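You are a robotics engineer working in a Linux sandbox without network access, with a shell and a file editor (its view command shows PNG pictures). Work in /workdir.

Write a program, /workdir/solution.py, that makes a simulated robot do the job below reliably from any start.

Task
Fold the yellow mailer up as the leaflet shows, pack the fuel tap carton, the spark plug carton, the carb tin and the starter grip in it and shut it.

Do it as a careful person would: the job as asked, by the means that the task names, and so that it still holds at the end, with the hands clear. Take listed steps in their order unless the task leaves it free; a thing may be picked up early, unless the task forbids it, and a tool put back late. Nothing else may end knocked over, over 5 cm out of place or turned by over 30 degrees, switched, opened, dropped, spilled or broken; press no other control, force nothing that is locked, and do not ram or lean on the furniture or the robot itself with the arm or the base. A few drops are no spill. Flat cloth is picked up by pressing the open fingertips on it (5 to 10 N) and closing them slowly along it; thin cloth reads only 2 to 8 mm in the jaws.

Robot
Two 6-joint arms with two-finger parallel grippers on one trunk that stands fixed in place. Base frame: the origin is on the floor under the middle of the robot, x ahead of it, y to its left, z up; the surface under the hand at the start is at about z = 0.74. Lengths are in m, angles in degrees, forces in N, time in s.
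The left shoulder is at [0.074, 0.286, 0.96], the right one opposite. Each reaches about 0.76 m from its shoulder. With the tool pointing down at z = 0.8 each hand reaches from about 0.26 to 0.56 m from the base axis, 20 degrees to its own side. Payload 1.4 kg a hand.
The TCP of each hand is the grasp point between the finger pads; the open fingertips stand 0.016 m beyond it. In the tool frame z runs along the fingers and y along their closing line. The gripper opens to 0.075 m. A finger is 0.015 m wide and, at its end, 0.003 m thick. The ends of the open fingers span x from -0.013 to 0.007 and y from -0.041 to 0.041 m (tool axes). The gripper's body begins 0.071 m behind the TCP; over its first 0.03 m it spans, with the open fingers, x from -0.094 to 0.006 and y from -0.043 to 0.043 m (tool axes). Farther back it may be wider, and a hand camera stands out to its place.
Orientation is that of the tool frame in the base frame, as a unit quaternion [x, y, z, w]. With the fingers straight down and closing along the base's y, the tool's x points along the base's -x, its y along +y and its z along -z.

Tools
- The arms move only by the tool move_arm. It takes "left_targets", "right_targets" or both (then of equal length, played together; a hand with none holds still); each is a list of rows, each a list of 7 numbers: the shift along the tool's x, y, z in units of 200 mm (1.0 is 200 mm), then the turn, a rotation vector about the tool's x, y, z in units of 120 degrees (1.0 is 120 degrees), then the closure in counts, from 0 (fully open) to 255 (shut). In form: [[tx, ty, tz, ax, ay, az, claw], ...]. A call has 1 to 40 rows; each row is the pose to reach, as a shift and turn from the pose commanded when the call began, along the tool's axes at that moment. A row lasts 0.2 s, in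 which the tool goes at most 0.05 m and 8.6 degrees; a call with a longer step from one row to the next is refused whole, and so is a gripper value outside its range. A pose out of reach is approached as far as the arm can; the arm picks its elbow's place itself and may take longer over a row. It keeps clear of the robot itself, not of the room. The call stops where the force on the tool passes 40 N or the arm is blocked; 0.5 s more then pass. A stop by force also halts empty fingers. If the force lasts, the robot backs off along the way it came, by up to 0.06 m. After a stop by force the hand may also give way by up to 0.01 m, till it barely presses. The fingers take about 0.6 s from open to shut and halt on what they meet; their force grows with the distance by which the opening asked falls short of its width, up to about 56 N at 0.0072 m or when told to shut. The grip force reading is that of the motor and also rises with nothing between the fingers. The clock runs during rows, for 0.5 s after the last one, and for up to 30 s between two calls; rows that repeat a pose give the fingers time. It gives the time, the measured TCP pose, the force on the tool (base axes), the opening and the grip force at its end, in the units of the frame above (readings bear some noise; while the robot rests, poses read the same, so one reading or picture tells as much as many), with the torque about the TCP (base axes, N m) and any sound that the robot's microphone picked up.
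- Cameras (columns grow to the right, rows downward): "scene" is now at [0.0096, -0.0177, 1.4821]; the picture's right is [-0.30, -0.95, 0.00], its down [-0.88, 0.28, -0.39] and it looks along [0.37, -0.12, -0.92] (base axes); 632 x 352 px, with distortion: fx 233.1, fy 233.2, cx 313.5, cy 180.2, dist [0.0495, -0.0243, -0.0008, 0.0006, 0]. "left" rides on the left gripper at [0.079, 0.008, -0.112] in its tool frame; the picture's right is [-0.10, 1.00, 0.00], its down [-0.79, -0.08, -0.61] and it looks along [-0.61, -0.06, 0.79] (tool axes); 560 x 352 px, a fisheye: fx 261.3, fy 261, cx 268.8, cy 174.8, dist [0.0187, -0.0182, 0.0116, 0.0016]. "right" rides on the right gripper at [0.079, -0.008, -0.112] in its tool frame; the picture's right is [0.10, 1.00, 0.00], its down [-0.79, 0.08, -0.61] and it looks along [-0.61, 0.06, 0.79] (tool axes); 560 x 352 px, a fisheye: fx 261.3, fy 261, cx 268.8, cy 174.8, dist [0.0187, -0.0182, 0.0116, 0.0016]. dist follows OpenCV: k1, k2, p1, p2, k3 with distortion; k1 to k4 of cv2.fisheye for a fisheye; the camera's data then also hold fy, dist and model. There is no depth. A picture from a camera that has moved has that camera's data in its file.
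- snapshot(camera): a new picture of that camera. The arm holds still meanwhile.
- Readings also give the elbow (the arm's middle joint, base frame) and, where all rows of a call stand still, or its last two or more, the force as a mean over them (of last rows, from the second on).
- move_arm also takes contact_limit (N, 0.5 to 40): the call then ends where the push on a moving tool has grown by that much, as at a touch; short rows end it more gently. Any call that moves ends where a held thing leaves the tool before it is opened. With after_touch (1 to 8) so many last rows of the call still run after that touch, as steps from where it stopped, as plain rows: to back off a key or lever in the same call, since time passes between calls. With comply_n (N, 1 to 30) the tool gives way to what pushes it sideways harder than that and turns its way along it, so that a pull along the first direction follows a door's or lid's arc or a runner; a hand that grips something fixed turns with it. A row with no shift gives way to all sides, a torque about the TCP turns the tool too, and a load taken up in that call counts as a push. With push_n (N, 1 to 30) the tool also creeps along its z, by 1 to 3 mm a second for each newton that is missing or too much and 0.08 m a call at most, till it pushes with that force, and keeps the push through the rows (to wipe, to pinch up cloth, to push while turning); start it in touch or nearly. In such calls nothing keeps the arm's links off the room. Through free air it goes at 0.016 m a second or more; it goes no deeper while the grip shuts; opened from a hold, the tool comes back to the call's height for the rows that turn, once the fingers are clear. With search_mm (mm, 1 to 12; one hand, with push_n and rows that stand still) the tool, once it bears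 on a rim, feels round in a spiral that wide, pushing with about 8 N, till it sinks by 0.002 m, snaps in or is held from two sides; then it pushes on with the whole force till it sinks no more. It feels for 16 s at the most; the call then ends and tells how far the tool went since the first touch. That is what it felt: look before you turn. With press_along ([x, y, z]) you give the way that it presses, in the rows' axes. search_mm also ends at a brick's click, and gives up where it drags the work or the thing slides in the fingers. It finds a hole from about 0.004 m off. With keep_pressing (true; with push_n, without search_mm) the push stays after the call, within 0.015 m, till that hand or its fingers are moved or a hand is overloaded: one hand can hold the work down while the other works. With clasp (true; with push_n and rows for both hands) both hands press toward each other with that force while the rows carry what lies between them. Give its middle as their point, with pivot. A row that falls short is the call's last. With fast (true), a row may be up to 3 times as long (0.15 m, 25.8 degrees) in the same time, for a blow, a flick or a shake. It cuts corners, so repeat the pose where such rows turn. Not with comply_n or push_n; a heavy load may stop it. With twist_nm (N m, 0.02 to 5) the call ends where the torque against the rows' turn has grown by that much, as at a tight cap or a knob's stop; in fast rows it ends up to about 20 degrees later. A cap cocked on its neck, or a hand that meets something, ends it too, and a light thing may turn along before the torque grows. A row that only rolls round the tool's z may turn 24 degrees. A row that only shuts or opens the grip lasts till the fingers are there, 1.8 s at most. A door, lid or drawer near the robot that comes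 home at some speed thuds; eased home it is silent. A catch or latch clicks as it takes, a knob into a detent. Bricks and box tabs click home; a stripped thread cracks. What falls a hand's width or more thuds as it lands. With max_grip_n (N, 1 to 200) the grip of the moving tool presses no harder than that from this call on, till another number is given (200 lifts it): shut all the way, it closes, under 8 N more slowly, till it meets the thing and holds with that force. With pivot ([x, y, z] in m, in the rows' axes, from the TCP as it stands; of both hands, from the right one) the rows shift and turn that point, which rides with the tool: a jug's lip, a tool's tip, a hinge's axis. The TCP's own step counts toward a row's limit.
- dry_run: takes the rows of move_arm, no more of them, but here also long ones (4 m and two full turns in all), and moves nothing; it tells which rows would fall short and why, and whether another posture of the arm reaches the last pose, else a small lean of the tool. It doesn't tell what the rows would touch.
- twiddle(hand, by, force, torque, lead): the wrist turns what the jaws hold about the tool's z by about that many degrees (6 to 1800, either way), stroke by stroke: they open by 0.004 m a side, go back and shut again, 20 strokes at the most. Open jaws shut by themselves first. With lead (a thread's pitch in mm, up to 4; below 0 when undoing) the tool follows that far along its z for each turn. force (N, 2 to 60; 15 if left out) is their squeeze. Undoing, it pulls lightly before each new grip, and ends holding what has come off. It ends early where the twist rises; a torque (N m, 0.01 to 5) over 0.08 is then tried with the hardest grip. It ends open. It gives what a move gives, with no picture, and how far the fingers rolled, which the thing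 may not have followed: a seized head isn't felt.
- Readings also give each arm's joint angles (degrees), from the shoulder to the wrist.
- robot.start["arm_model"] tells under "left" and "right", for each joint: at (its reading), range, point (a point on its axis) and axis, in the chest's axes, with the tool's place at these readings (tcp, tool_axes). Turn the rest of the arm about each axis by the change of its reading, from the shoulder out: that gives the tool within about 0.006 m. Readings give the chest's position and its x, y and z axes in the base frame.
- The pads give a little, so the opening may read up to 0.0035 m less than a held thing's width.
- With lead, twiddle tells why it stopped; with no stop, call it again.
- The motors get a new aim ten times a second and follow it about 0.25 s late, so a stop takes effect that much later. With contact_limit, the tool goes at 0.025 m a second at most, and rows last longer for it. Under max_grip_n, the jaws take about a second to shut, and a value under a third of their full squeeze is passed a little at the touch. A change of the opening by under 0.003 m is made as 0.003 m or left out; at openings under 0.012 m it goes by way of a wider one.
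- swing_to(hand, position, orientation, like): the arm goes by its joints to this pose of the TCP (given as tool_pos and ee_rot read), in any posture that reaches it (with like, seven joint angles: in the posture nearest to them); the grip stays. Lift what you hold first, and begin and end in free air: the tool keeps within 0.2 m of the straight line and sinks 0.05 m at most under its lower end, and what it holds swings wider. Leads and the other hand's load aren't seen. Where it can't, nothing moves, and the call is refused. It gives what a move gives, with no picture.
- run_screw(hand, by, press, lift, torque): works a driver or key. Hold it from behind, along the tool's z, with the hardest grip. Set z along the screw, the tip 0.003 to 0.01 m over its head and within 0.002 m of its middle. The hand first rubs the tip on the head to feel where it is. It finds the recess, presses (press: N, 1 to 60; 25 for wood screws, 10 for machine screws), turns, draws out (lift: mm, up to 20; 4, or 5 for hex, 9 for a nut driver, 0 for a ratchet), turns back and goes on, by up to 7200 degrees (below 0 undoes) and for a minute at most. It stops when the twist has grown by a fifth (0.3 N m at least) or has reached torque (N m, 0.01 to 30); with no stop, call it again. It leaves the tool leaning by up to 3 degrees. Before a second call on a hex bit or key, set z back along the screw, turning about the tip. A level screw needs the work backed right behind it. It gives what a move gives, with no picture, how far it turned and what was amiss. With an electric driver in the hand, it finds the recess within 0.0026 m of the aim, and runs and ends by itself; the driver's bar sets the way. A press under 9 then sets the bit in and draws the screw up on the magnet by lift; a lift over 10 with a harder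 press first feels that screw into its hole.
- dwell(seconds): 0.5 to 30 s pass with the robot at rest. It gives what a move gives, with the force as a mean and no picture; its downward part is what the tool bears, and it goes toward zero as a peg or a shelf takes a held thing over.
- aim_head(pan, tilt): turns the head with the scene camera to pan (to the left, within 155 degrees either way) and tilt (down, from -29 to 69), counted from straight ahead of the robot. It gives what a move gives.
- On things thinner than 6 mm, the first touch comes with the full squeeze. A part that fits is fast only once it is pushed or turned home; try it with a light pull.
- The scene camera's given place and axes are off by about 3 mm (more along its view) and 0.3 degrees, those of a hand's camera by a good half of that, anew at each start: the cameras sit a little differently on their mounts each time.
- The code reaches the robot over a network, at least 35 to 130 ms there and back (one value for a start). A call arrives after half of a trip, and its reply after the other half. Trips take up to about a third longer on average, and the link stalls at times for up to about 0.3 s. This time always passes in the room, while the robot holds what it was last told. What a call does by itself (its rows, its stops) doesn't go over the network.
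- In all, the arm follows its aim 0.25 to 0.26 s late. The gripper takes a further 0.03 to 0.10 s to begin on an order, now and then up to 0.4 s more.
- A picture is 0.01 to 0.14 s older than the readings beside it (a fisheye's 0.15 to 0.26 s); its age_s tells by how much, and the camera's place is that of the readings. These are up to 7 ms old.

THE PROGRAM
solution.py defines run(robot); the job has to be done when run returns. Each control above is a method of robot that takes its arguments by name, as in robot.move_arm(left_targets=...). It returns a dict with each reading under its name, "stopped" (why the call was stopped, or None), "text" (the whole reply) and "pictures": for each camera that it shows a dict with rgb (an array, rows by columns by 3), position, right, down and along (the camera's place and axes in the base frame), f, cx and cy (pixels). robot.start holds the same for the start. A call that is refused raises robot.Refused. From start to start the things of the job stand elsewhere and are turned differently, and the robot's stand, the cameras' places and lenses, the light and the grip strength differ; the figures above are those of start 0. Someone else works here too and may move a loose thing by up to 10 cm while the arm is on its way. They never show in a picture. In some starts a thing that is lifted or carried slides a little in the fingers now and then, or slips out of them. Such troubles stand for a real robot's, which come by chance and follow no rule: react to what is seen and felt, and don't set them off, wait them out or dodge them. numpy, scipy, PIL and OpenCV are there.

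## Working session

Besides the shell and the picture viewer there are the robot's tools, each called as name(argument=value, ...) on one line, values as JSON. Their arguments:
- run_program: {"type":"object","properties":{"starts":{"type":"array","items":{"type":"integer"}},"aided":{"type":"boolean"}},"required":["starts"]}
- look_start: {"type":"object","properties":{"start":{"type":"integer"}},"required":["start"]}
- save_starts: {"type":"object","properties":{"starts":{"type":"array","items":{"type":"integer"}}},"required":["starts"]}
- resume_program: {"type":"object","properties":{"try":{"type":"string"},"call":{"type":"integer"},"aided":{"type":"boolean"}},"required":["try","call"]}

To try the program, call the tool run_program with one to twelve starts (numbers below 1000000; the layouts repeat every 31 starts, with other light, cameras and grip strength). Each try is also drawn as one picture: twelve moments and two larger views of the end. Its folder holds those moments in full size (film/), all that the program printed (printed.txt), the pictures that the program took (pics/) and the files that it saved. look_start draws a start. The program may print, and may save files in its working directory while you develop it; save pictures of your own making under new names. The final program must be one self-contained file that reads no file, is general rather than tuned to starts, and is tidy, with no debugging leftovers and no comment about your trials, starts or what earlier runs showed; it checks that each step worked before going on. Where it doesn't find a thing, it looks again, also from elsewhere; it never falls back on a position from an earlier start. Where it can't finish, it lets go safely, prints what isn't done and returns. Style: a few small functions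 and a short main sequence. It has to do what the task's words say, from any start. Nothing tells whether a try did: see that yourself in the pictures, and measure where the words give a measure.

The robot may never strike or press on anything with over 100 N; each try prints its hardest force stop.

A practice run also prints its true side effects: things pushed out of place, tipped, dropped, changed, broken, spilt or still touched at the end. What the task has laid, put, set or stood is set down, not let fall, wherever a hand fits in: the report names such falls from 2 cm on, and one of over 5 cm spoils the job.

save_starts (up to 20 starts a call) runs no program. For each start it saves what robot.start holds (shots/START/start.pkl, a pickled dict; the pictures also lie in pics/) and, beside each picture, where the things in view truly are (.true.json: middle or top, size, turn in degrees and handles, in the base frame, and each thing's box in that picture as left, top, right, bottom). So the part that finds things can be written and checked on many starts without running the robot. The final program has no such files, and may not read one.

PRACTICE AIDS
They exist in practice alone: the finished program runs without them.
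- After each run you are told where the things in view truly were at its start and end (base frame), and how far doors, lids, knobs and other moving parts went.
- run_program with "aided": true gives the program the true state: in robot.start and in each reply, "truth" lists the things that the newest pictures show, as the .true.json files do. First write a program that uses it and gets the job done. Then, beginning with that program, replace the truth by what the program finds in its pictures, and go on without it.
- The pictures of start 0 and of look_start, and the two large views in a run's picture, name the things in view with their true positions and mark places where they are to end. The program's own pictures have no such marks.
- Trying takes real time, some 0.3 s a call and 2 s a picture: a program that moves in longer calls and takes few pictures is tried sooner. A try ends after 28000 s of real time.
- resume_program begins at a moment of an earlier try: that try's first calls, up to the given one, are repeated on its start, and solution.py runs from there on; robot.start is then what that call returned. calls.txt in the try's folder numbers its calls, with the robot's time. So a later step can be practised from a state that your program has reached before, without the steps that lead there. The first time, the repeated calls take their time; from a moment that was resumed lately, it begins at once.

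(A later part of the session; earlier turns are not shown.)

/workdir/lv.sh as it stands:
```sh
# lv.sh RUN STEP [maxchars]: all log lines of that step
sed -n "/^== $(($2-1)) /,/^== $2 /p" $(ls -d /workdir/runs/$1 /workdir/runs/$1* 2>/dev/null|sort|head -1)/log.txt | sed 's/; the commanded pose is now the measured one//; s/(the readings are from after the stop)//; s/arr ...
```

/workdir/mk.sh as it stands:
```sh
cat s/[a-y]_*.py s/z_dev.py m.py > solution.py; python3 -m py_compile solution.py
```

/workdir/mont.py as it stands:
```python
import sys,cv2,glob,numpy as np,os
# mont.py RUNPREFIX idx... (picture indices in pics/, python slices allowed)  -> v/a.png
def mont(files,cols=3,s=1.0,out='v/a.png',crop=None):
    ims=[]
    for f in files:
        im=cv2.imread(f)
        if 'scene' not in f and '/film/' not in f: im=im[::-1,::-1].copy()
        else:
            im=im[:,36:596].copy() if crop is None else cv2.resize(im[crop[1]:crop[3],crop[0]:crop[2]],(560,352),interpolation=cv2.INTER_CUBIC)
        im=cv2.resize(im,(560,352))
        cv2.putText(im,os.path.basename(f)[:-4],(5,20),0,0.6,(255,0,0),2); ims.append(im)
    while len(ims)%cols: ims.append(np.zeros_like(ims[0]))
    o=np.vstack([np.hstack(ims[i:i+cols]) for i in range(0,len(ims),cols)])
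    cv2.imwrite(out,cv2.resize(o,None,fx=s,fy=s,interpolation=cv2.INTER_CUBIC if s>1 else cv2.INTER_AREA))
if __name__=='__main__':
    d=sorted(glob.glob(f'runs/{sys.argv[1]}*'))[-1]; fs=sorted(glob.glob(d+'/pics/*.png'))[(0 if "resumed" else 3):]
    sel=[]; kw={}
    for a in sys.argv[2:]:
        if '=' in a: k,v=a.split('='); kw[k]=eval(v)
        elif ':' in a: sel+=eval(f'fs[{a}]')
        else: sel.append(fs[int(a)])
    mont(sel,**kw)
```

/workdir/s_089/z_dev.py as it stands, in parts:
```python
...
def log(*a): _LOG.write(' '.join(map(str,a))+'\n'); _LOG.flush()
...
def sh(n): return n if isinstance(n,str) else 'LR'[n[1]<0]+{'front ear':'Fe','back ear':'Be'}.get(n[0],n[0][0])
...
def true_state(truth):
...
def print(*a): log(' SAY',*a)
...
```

```bash
cd /workdir; for s in 3015 3019; do ls runs/093_start$s/pics | grep -v json | tail -42 | tr '\n' ' '; echo; done; cat inside.py
```

```text
504_scene.png 505_left.png 506_right.png 509_left.png 523_left.png 526_scene.png 527_left.png 528_right.png 531_left.png 545_left.png 548_scene.png 549_left.png 550_right.png 558_scene.png 559_left.png 560_right.png 568_scene.png 569_left.png 570_right.png 574_scene.png 575_left.png 580_scene.png 581_left.png 582_right.png 586_scene.png 587_left.png 595_scene.png 596_left.png 597_right.png 602_scene.png 603_left.png 604_right.png 608_scene.png 609_left.png 614_scene.png 615_left.png 616_right.png 620_scene.png 621_left.png 626_scene.png 627_left.png 628_right.png 
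423_scene.png 424_left.png 425_right.png 428_right.png 442_right.png 445_scene.png 446_left.png 447_right.png 450_right.png 464_right.png 467_scene.png 468_left.png 469_right.png 472_left.png 486_left.png 489_scene.png 490_left.png 491_right.png 494_left.png 508_left.png 511_scene.png 512_left.png 513_right.png 521_scene.png 522_left.png 523_right.png 531_scene.png 532_left.png 533_right.png 537_scene.png 538_left.png 546_scene.png 547_left.png 548_right.png 552_scene.png 553_right.png 561_scene.png 562_left.png 563_right.png 583_scene.png 584_left.png 585_right.png 
"inside.py RUN: for each try, the box before shutting and at the end, from the scene camera"
import glob,sys,json,cv2,numpy as np
tiles=[]
for d in sorted(glob.glob(f'runs/{sys.argv[1]}*')):
    F=sorted(glob.glob(d+'/pics/*_scene.png'),key=lambda f:int(f.split('/')[-1].split('_')[0]))
    col=[]
    for f in (F[-2],F[-1]):
        im=cv2.imread(f)[110:250,235:385]; col.append(cv2.resize(im,None,fx=1.7,fy=1.7,interpolation=cv2.INTER_CUBIC))
    t=np.vstack(col); cv2.putText(t,d.split('start')[1],(4,18),0,0.6,(255,255,255),2); tiles.append(t)
n=(len(tiles)+1)//2
tiles+=[0*tiles[0]]*(2*n-len(tiles))
cv2.imwrite('v/a.png',np.vstack([np.hstack(tiles[:n]),np.hstack(tiles[n:])]))
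```

```bash
cd /workdir; python3 - <<'E'
from mont import mont
p='runs/093_start3015/pics/'; q='runs/093_start3019/pics/'
mont([p+x+'.png' for x in ('580_scene','586_scene','587_left','595_scene','596_left','597_right')]+[q+x+'.png' for x in ('508_left','561_scene','562_left','583_scene','584_left','585_right')],s=0.85)
E
```

```text
(no output)
```

View /workdir/v/a.png

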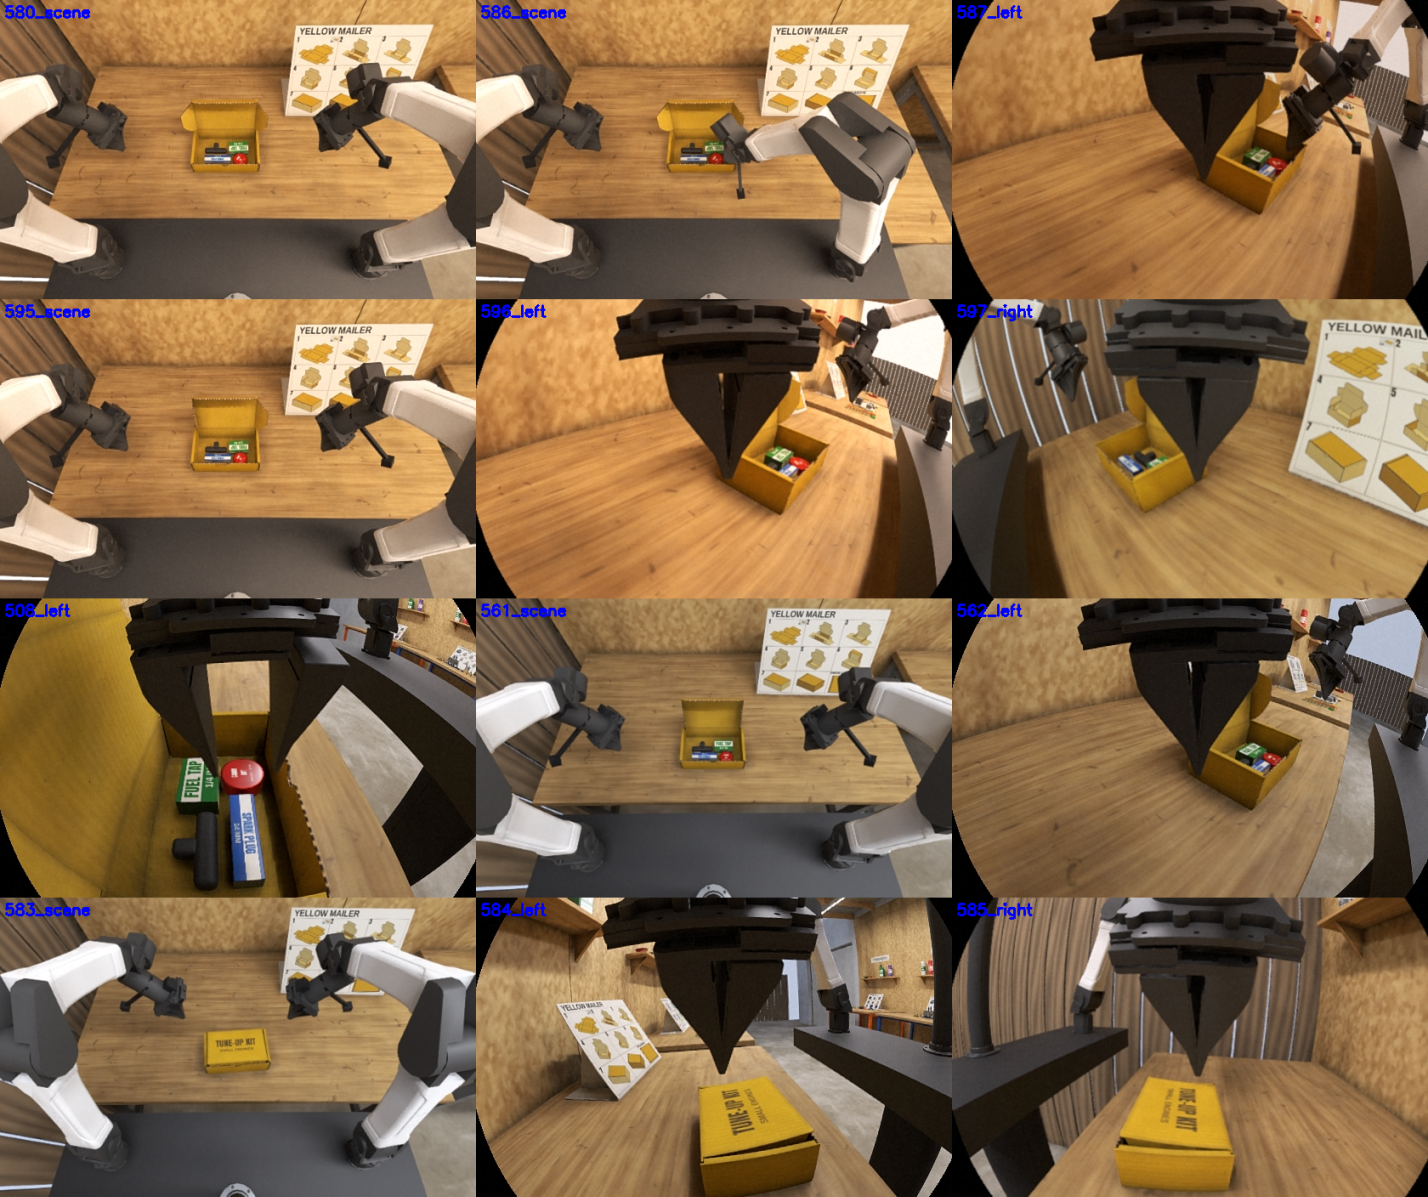

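```bash
cd /workdir; tail -30 runs/093_start3019/calls.txt | awk '{printf "%s:%s:%s ",$1,$2,substr($4,1,4)}'; echo; tail -30 runs/093_start3025/calls.txt | awk '{printf "%s:%s:%s ",$1,$2,substr($4,1,4)}'; echo; sh lv.sh 088_start62 22 2500; ls runs/093_start3019/film
```

```text
520:1135.5:move 521:1140.1:dwel 522:1144.4:move 523:1148.7:move 524:1152.7:move 525:1153.8:dwel 526:1153.9:snap 527:1154.1:snap 528:1154.2:snap 529:1159.4:move 530:1160.7:move 531:1163.0:move 532:1165.4:move 533:1167.1:move 534:1168.8:move 535:1171.1:move 536:1174.0:move 537:1181.3:move 538:1186.6:move 539:1189.3:move 540:1195.0:move 541:1197.4:move 542:1228.1:dwel 543:1231.9:move 544:1235.0:move 545:1237.3:move 546:1238.4:dwel 547:1238.5:snap 548:1238.7:snap 549:1238.9:snap 
535:1120.2:move 536:1124.7:dwel 537:1129.0:move 538:1133.3:move 539:1136.7:move 540:1137.8:dwel 541:1137.9:snap 542:1138.0:snap 543:1138.1:snap 544:1143.1:move 545:1144.3:move 546:1146.8:move 547:1149.2:move 548:1150.8:move 549:1152.3:move 550:1154.3:move 551:1157.3:move 552:1164.6:move 553:1169.8:move 554:1172.4:move 555:1178.0:move 556:1180.4:move 557:1211.0:dwel 558:1214.8:move 559:1218.2:move 560:1220.4:move 561:1221.5:dwel 562:1221.6:snap 563:1221.7:snap 564:1221.8:snap 
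587 L [-25 -105 36]e[-1 -1 0] w 9| look37 c590 [415 29 -1] err[2 -1 0] mis0.09 lid=-4/-9 tuck=50 Lw=115/98 Rw=59/53|592 R [78 -67 137]e[0 -3 2] w 24|594 R [72 -148 138]e[0 0 -3] w 48|595 L [-65 -105 106]e[-1 -1 -2] w 30| look38 c600 [414 31 -1] err[0 0 0] mis0.09 lid=-5 tuck=51/56 Lw=115/98 Rw=128/97|

00_0s.png
01_45s.png
02_153s.png
03_278s.png
04_466s.png
05_563s.png
06_726s.png
07_851s.png
08_969s.png
09_1070s.png
10_1154s.png
11_1239s.png
```

```bash
cd /workdir; cat > m.py <<'E'
def run(robot):
    T={}
    for c in ('scene','left','right'):
        r=robot.snapshot(camera=c)
        for t in r.get('truth',()): T[t['name']]=t
    box,ang,_=true_state(T.values())
    log(*[f'{sh(n)}={a:.1f}' for n,a in ang.items()])
    for n,t in T.items():
        if 'mailer' not in n or n[-3:] in ('lid','all','lap','ler'): log(n,np.array(t.get('centre',t.get('top')))*1000,t.get('yaw'),t.get('tilt'))
    for k in ('right_tool_pos','right_force','right_grip_width','left_tool_pos'): log(k,np.array(robot.start[k])*(1 if 'force' in k else 1000))
E
sh mk.sh
```

```text
(no output)
```

resume_program(try="093_start3019", call=542, aided=true)

```text
start 3019: the program ran to its end; ended at 1229 s after 3 calls; force stops 0; side effects: kit mailer front is still touched; kit mailer lid is still touched; picture: runs/094_start3019/film.png
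truly, at the start (base frame, m): yellow mailer middle [0.368, -0.016, 0.741], turned -101.0 degrees; fuel tap carton middle [0.549, -0.293, 0.751], turned -96.0 degrees; yellow mailer inside top [0.372, -0.017, 0.743], turned -101.0 degrees; spark plug carton middle [0.325, 0.311, 0.751], turned -103.0 degrees; carb tin middle [0.489, -0.415, 0.749], turned -90.0 degrees; starter grip middle [0.643, 0.193, 0.749], turned -117.0 degrees; yellow mailer left front ear middle [0.298, 0.134, 0.741], turned to -0.0 degrees (shut 90.0, open 0.0); yellow mailer front wall middle [0.272, 0.002, 0.741], turned to 0.0 degrees (shut 90.0, open 0.0); yellow mailer left outer wall middle [0.394, 0.121, 0.741], turned to 0.0 degrees (shut 90.0, open 0.0); yellow mailer left wall top middle [0.401, 0.155, 0.741], turned to 0.0 degrees (shut 90.0, open 0.0); yellow mailer left inner wall middle [0.408, 0.189, 0.741], turned to 0.0 degrees (shut 90.0, open 0.0); yellow mailer left back ear middle [0.488, 0.098, 0.741], turned to 0.0 degrees (shut 90.0, open 0.0); yellow mailer right front ear middle [0.248, -0.131, 0.741], turned to -0.0 degrees (shut 90.0, open 0.0); yellow mailer right inner wall middle [0.328, -0.222, 0.741], turned to 0.0 degrees (shut 90.0, open 0.0); yellow mailer back wall middle [0.464, -0.035, 0.741], turned to -0.0 degrees (shut 90.0, open 0.0); yellow mailer right outer wall middle [0.342, -0.154, 0.741], turned to 0.0 degrees (shut 90.0, open 0.0)
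truly, at the end (base frame, m): yellow mailer middle [0.396, 0.0, 0.742], turned -86.0 degrees; yellow mailer lid middle [0.398, 0.0, 0.81], turned to 84.1 degrees (shut 90.0, open 0.0); yellow mailer tuck flap middle [0.333, -0.004, 0.788], turned to 94.4 degrees (shut 90.0, open 0.0); yellow mailer front wall middle [0.329, -0.004, 0.773], turned to 88.0 degrees (shut 90.0, open 0.0); yellow mailer left lid wing middle [0.387, 0.094, 0.787], turned to 98.2 degrees (shut 90.0, open 0.0); yellow mailer left wall top middle [0.389, 0.105, 0.805], turned to 83.6 degrees (shut 90.0, open 0.0); yellow mailer left inner wall middle [0.389, 0.101, 0.774], turned to 95.7 degrees (shut 90.0, open 0.0); yellow mailer left outer wall middle [0.389, 0.109, 0.773], turned to 89.6 degrees (shut 90.0, open 0.0); yellow mailer back wall middle [0.462, 0.005, 0.773], turned to 90.6 degrees (shut 90.0, open 0.0); yellow mailer right lid wing middle [0.4, -0.093, 0.787], turned to 98.4 degrees (shut 90.0, open 0.0); yellow mailer right wall top middle [0.404, -0.105, 0.805], turned to 84.5 degrees (shut 90.0, open 0.0); yellow mailer right inner wall middle [0.404, -0.101, 0.774], turned to 94.8 degrees (shut 90.0, open 0.0)
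truly, parts that move: yellow mailer left front ear turns from 90 (shut) to 0 (open) degrees: -0 at the start, -0 to 171.2 on the way, 89.6 at the end; yellow mailer front wall turns from 90 (shut) to 0 (open) degrees: 0 at the start, 0 to 92.1 on the way, 88 at the end; yellow mailer left outer wall turns from 90 (shut) to 0 (open) degrees: 0 at the start, -5.5 to 90.5 on the way, 89.6 at the end; yellow mailer left wall top turns from 90 (shut) to 0 (open) degrees: 0 at the start, -0.2 to 99.3 on the way, 83.6 at the end; yellow mailer left inner wall turns from 90 (shut) to 0 (open) degrees: 0 at the start, 0 to 108.3 on the way, 95.7 at the end; yellow mailer left back ear turns from 90 (shut) to 0 (open) degrees: 0 at the start, -27.8 to 157.7 on the way, 89.6 at the end; yellow mailer right front ear turns from 90 (shut) to 0 (open) degrees: -0 at the start, -0 to 171 on the way, 89.6 at the end; yellow mailer right inner wall turns from 90 (shut) to 0 (open) degrees: 0 at the start, 0 to 108.6 on the way, 94.8 at the end
```

```bash
cd /workdir; cat runs/094_start3019/log.txt; python3 - <<'E'
from mont import mont
import glob
mont(sorted(glob.glob('runs/094_start3019/pics/*.png'))[-3:],s=1.0)
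E
```

```text
lid=84.1 tuck=94.4 front=88.0 Lw=98.2 Lt=83.6 LFe=89.6 Li=95.7 Lo=89.6 LBe=89.6 back=90.6 Rw=98.4 Rt=84.5 Ri=94.8
yellow mailer [396.   0. 742.] -86.0 0
fuel tap carton [418. -38. 754.] -86.0 0
spark plug carton [369.  28. 754.] 93.0 0
carb tin [369. -51. 752.] -86.0 0
starter grip [414.  39. 753.] 93.0 0
yellow mailer lid [398.   0. 810.] None None
yellow mailer tuck flap [333.  -4. 788.] None None
yellow mailer front wall [329.  -4. 773.] None None
yellow mailer left inner wall [389. 101. 774.] None None
yellow mailer left outer wall [389. 109. 773.] None None
yellow mailer back wall [462.   5. 773.] None None
yellow mailer right inner wall [ 404. -101.  774.] None None
right_tool_pos [359.1  15.8 818.9]
right_force [ 1.1 -2.  18.8]
right_grip_width 70.8
left_tool_pos [498.  182.  823.9]
```

View /workdir/v/a.png

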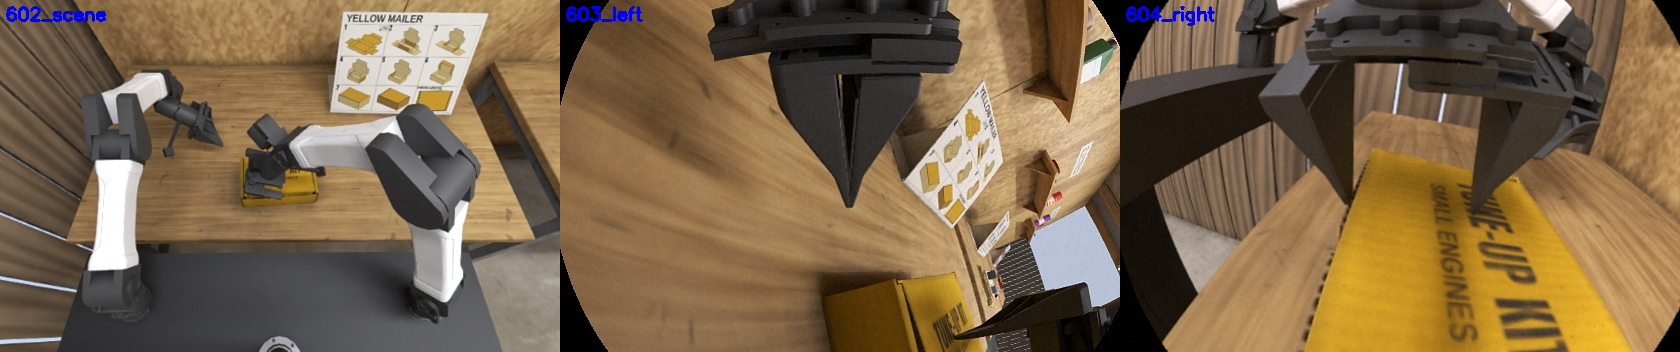

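```bash
cd /workdir; cat > col.py <<'E'
"col.py RUNS: the yellow measure of wood and card by camera"
import glob,sys,cv2,numpy as np
def feats(f):
    im=cv2.imread(f)[...,::-1].astype(np.float32)
    r,g,b=np.log(cv2.GaussianBlur(im,(0,0),0.7)+4).transpose(2,0,1)
    warm=(r-b>0.45)&(r-g>-0.1)&(r>3.1)&(r-g<0.8)
    return 2.3*g-1.3*r-b-0.44,warm,r,g,b
if __name__=='__main__':
  for d in sorted(sum((glob.glob(f'runs/{a}*') for a in sys.argv[1:]),[])):
    o=[]
    for cam in ('scene','left','right'):
        F=sorted(glob.glob(f'{d}/pics/*_{cam}.png'),key=lambda f:int(f.split('/')[-1].split('_')[0]))
        if len(F)<30: continue
        y,w,r,g,b=feats(F[3]); m=np.median(y[w]); c=y[w&(y>m+0.3)]
        y2,w2,*_=feats(F[-3]); m2=np.median(y2[w2])
        o.append(f'{cam[0]}: wood {m:5.2f} {m2:5.2f} card {np.median(c):4.2f} rg {np.median((r-g)[w]):.2f}')
    if o: print(d[-4:],' | '.join(o))
E
python3 col.py 093 089 087
```

```text
1001 s: wood -0.26 -0.27 card 0.43 rg 0.23 | l: wood -0.22 -0.23 card 0.44 rg 0.22 | r: wood -0.23 -0.23 card 0.44 rg 0.22
1004 s: wood -0.32 -0.33 card 0.36 rg 0.25 | l: wood -0.37 -0.37 card 0.26 rg 0.26 | r: wood -0.30 -0.29 card 0.35 rg 0.26
1007 s: wood -0.30 -0.32 card 0.35 rg 0.25 | l: wood -0.32 -0.33 card 0.34 rg 0.30 | r: wood -0.28 -0.30 card 0.35 rg 0.24
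1010 s: wood -0.29 -0.30 card 0.42 rg 0.29 | l: wood -0.27 -0.29 card 0.40 rg 0.26 | r: wood -0.28 -0.27 card 0.38 rg 0.29
1013 s: wood -0.32 -0.32 card 0.37 rg 0.24 | l: wood -0.32 -0.32 card 0.23 rg 0.26 | r: wood -0.30 -0.31 card 0.32 rg 0.24
1016 s: wood -0.34 -0.35 card 0.29 rg 0.25 | l: wood -0.36 -0.37 card 0.30 rg 0.29 | r: wood -0.34 -0.35 card 0.31 rg 0.29
1019 s: wood -0.32 -0.33 card 0.33 rg 0.26 | l: wood -0.27 -0.28 card 0.37 rg 0.21 | r: wood -0.27 -0.26 card 0.35 rg 0.21
1022 s: wood -0.32 -0.33 card 0.33 rg 0.26 | l: wood -0.33 -0.36 card 0.31 rg 0.26 | r: wood -0.33 -0.33 card 0.31 rg 0.24
1025 s: wood -0.30 -0.31 card 0.34 rg 0.22 | l: wood -0.36 -0.36 card 0.32 rg 0.31 | r: wood -0.33 -0.35 card 0.31 rg 0.28
1028 s: wood -0.32 -0.34 card 0.27 rg 0.23 | l: wood -0.23 -0.25 card 0.38 rg 0.23 | r: wood -0.24 -0.26 card 0.36 rg 0.22
2015 s: wood -0.31 -0.32 card 0.36 rg 0.25 | l: wood -0.31 -0.31 card 0.37 rg 0.27 | r: wood -0.26 -0.28 card 0.40 rg 0.24
2019 s: wood -0.29 -0.29 card 0.36 rg 0.24 | l: wood -0.25 -0.24 card 0.41 rg 0.19 | r: wood -0.24 -0.26 card 0.39 rg 0.22
2022 s: wood -0.22 -0.23 card 0.43 rg 0.19 | l: wood -0.30 -0.29 card 0.32 rg 0.22 | r: wood -0.24 -0.26 card 0.40 rg 0.23
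2028 s: wood -0.31 -0.33 card 0.37 rg 0.28 | l: wood -0.28 -0.30 card 0.38 rg 0.27 | r: wood -0.33 -0.33 card 0.35 rg 0.30
2031 s: wood -0.24 -0.25 card 0.40 rg 0.18 | l: wood -0.28 -0.28 card 0.37 rg 0.25 | r: wood -0.26 -0.28 card 0.38 rg 0.24
2032 s: wood -0.31 -0.32 card 0.32 rg 0.22 | l: wood -0.27 -0.26 card 0.35 rg 0.18 | r: wood -0.29 -0.29 card 0.33 rg 0.22
2040 s: wood -0.22 -0.23 card 0.39 rg 0.21 | l: wood -0.23 -0.26 card 0.36 rg 0.20 | r: wood -0.22 -0.24 card 0.43 rg 0.20
2041 s: wood -0.31 -0.32 card 0.36 rg 0.25 | l: wood -0.32 -0.31 card 0.35 rg 0.27 | r: wood -0.30 -0.29 card 0.38 rg 0.27
2045 s: wood -0.26 -0.28 card 0.41 rg 0.26 | l: wood -0.27 -0.29 card 0.39 rg 0.26 | r: wood -0.23 -0.22 card 0.43 rg 0.24
3008 s: wood -0.32 -0.32 card 0.37 rg 0.24 | l: wood -0.29 -0.29 card 0.35 rg 0.23 | r: wood -0.29 -0.28 card 0.37 rg 0.24
3011 s: wood -0.29 -0.30 card 0.37 rg 0.25 | l: wood -0.29 -0.30 card 0.36 rg 0.24 | r: wood -0.20 -0.25 card 0.40 rg 0.20
3012 s: wood -0.30 -0.31 card 0.34 rg 0.22 | l: wood -0.27 -0.30 card 0.34 rg 0.21 | r: wood -0.27 -0.26 card 0.35 rg 0.20
3013 s: wood -0.30 -0.32 card 0.32 rg 0.22 | l: wood -0.30 -0.32 card 0.26 rg 0.21 | r: wood -0.28 -0.29 card 0.31 rg 0.20
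3015 s: wood -0.31 -0.32 card 0.38 rg 0.31 | l: wood -0.34 -0.34 card 0.29 rg 0.35 | r: wood -0.25 -0.25 card 0.42 rg 0.24
3019 s: wood -0.32 -0.33 card 0.32 rg 0.23 | l: wood -0.35 -0.36 card 0.30 rg 0.24 | r: wood -0.35 -0.35 card 0.28 rg 0.24
3021 s: wood -0.34 -0.34 card 0.37 rg 0.34 | l: wood -0.32 -0.33 card 0.39 rg 0.34 | r: wood -0.38 -0.38 card 0.30 rg 0.39
3024 s: wood -0.29 -0.30 card 0.38 rg 0.26 | l: wood -0.31 -0.32 card 0.34 rg 0.25 | r: wood -0.27 -0.26 card 0.38 rg 0.26
3025 s: wood -0.24 -0.26 card 0.42 rg 0.22 | l: wood -0.27 -0.27 card 0.37 rg 0.22 | r: wood -0.25 -0.24 card 0.38 rg 0.23
3031 s: wood -0.33 -0.34 card 0.31 rg 0.27 | l: wood -0.36 -0.37 card 0.29 rg 0.36 | r: wood -0.31 -0.33 card 0.31 rg 0.29
3032 s: wood -0.36 -0.37 card 0.32 rg 0.31 | l: wood -0.31 -0.32 card 0.37 rg 0.29 | r: wood -0.30 -0.30 card 0.36 rg 0.26
```

```bash
cd /workdir; ls; wc -l s/*
```

```text
__pycache__
aside.py
boards.json
boards.py
cal.pkl
cal1.py
cal2.py
cal3.py
cal4.py
cam.py
chk.py
col.py
crop.py
dry.py
ed.py
fin.sh
fitarm.py
guard.py
guard2.py
guardD.pkl
inside.py
items.py
kin.py
leaf.py
leafmove.py
leaftrack.py
lg.sh
lib0.py
lk.py
log.txt
lp.sh
ls.sh
lv.sh
m.py
m_059.py
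m_fold.py
m_old_shut.py
m_walls.py
mk.sh
mont.py
near.py
opt.py
pics
pink.py
retrack.py
room.py
runs
s
s_084
s_087
s_089
shots
sol_087.py
sol_089.py
sol_093.py
solution.py
sq.py
src
start0
t.py
t0.py
t1.py
t2.py
top.py
top2.py
up.py
v
vis.py
   86 s/a_geom.py
  132 s/b_arm.py
   44 s/c_box.py
  240 s/d_eye.py
  188 s/e_rig.py
  208 s/f_items.py
  291 s/g_flat.py
  240 s/h_walls.py
  156 s/i_shut.py
   78 s/j_main.py
  131 s/z_dev.py
 1794 total
```

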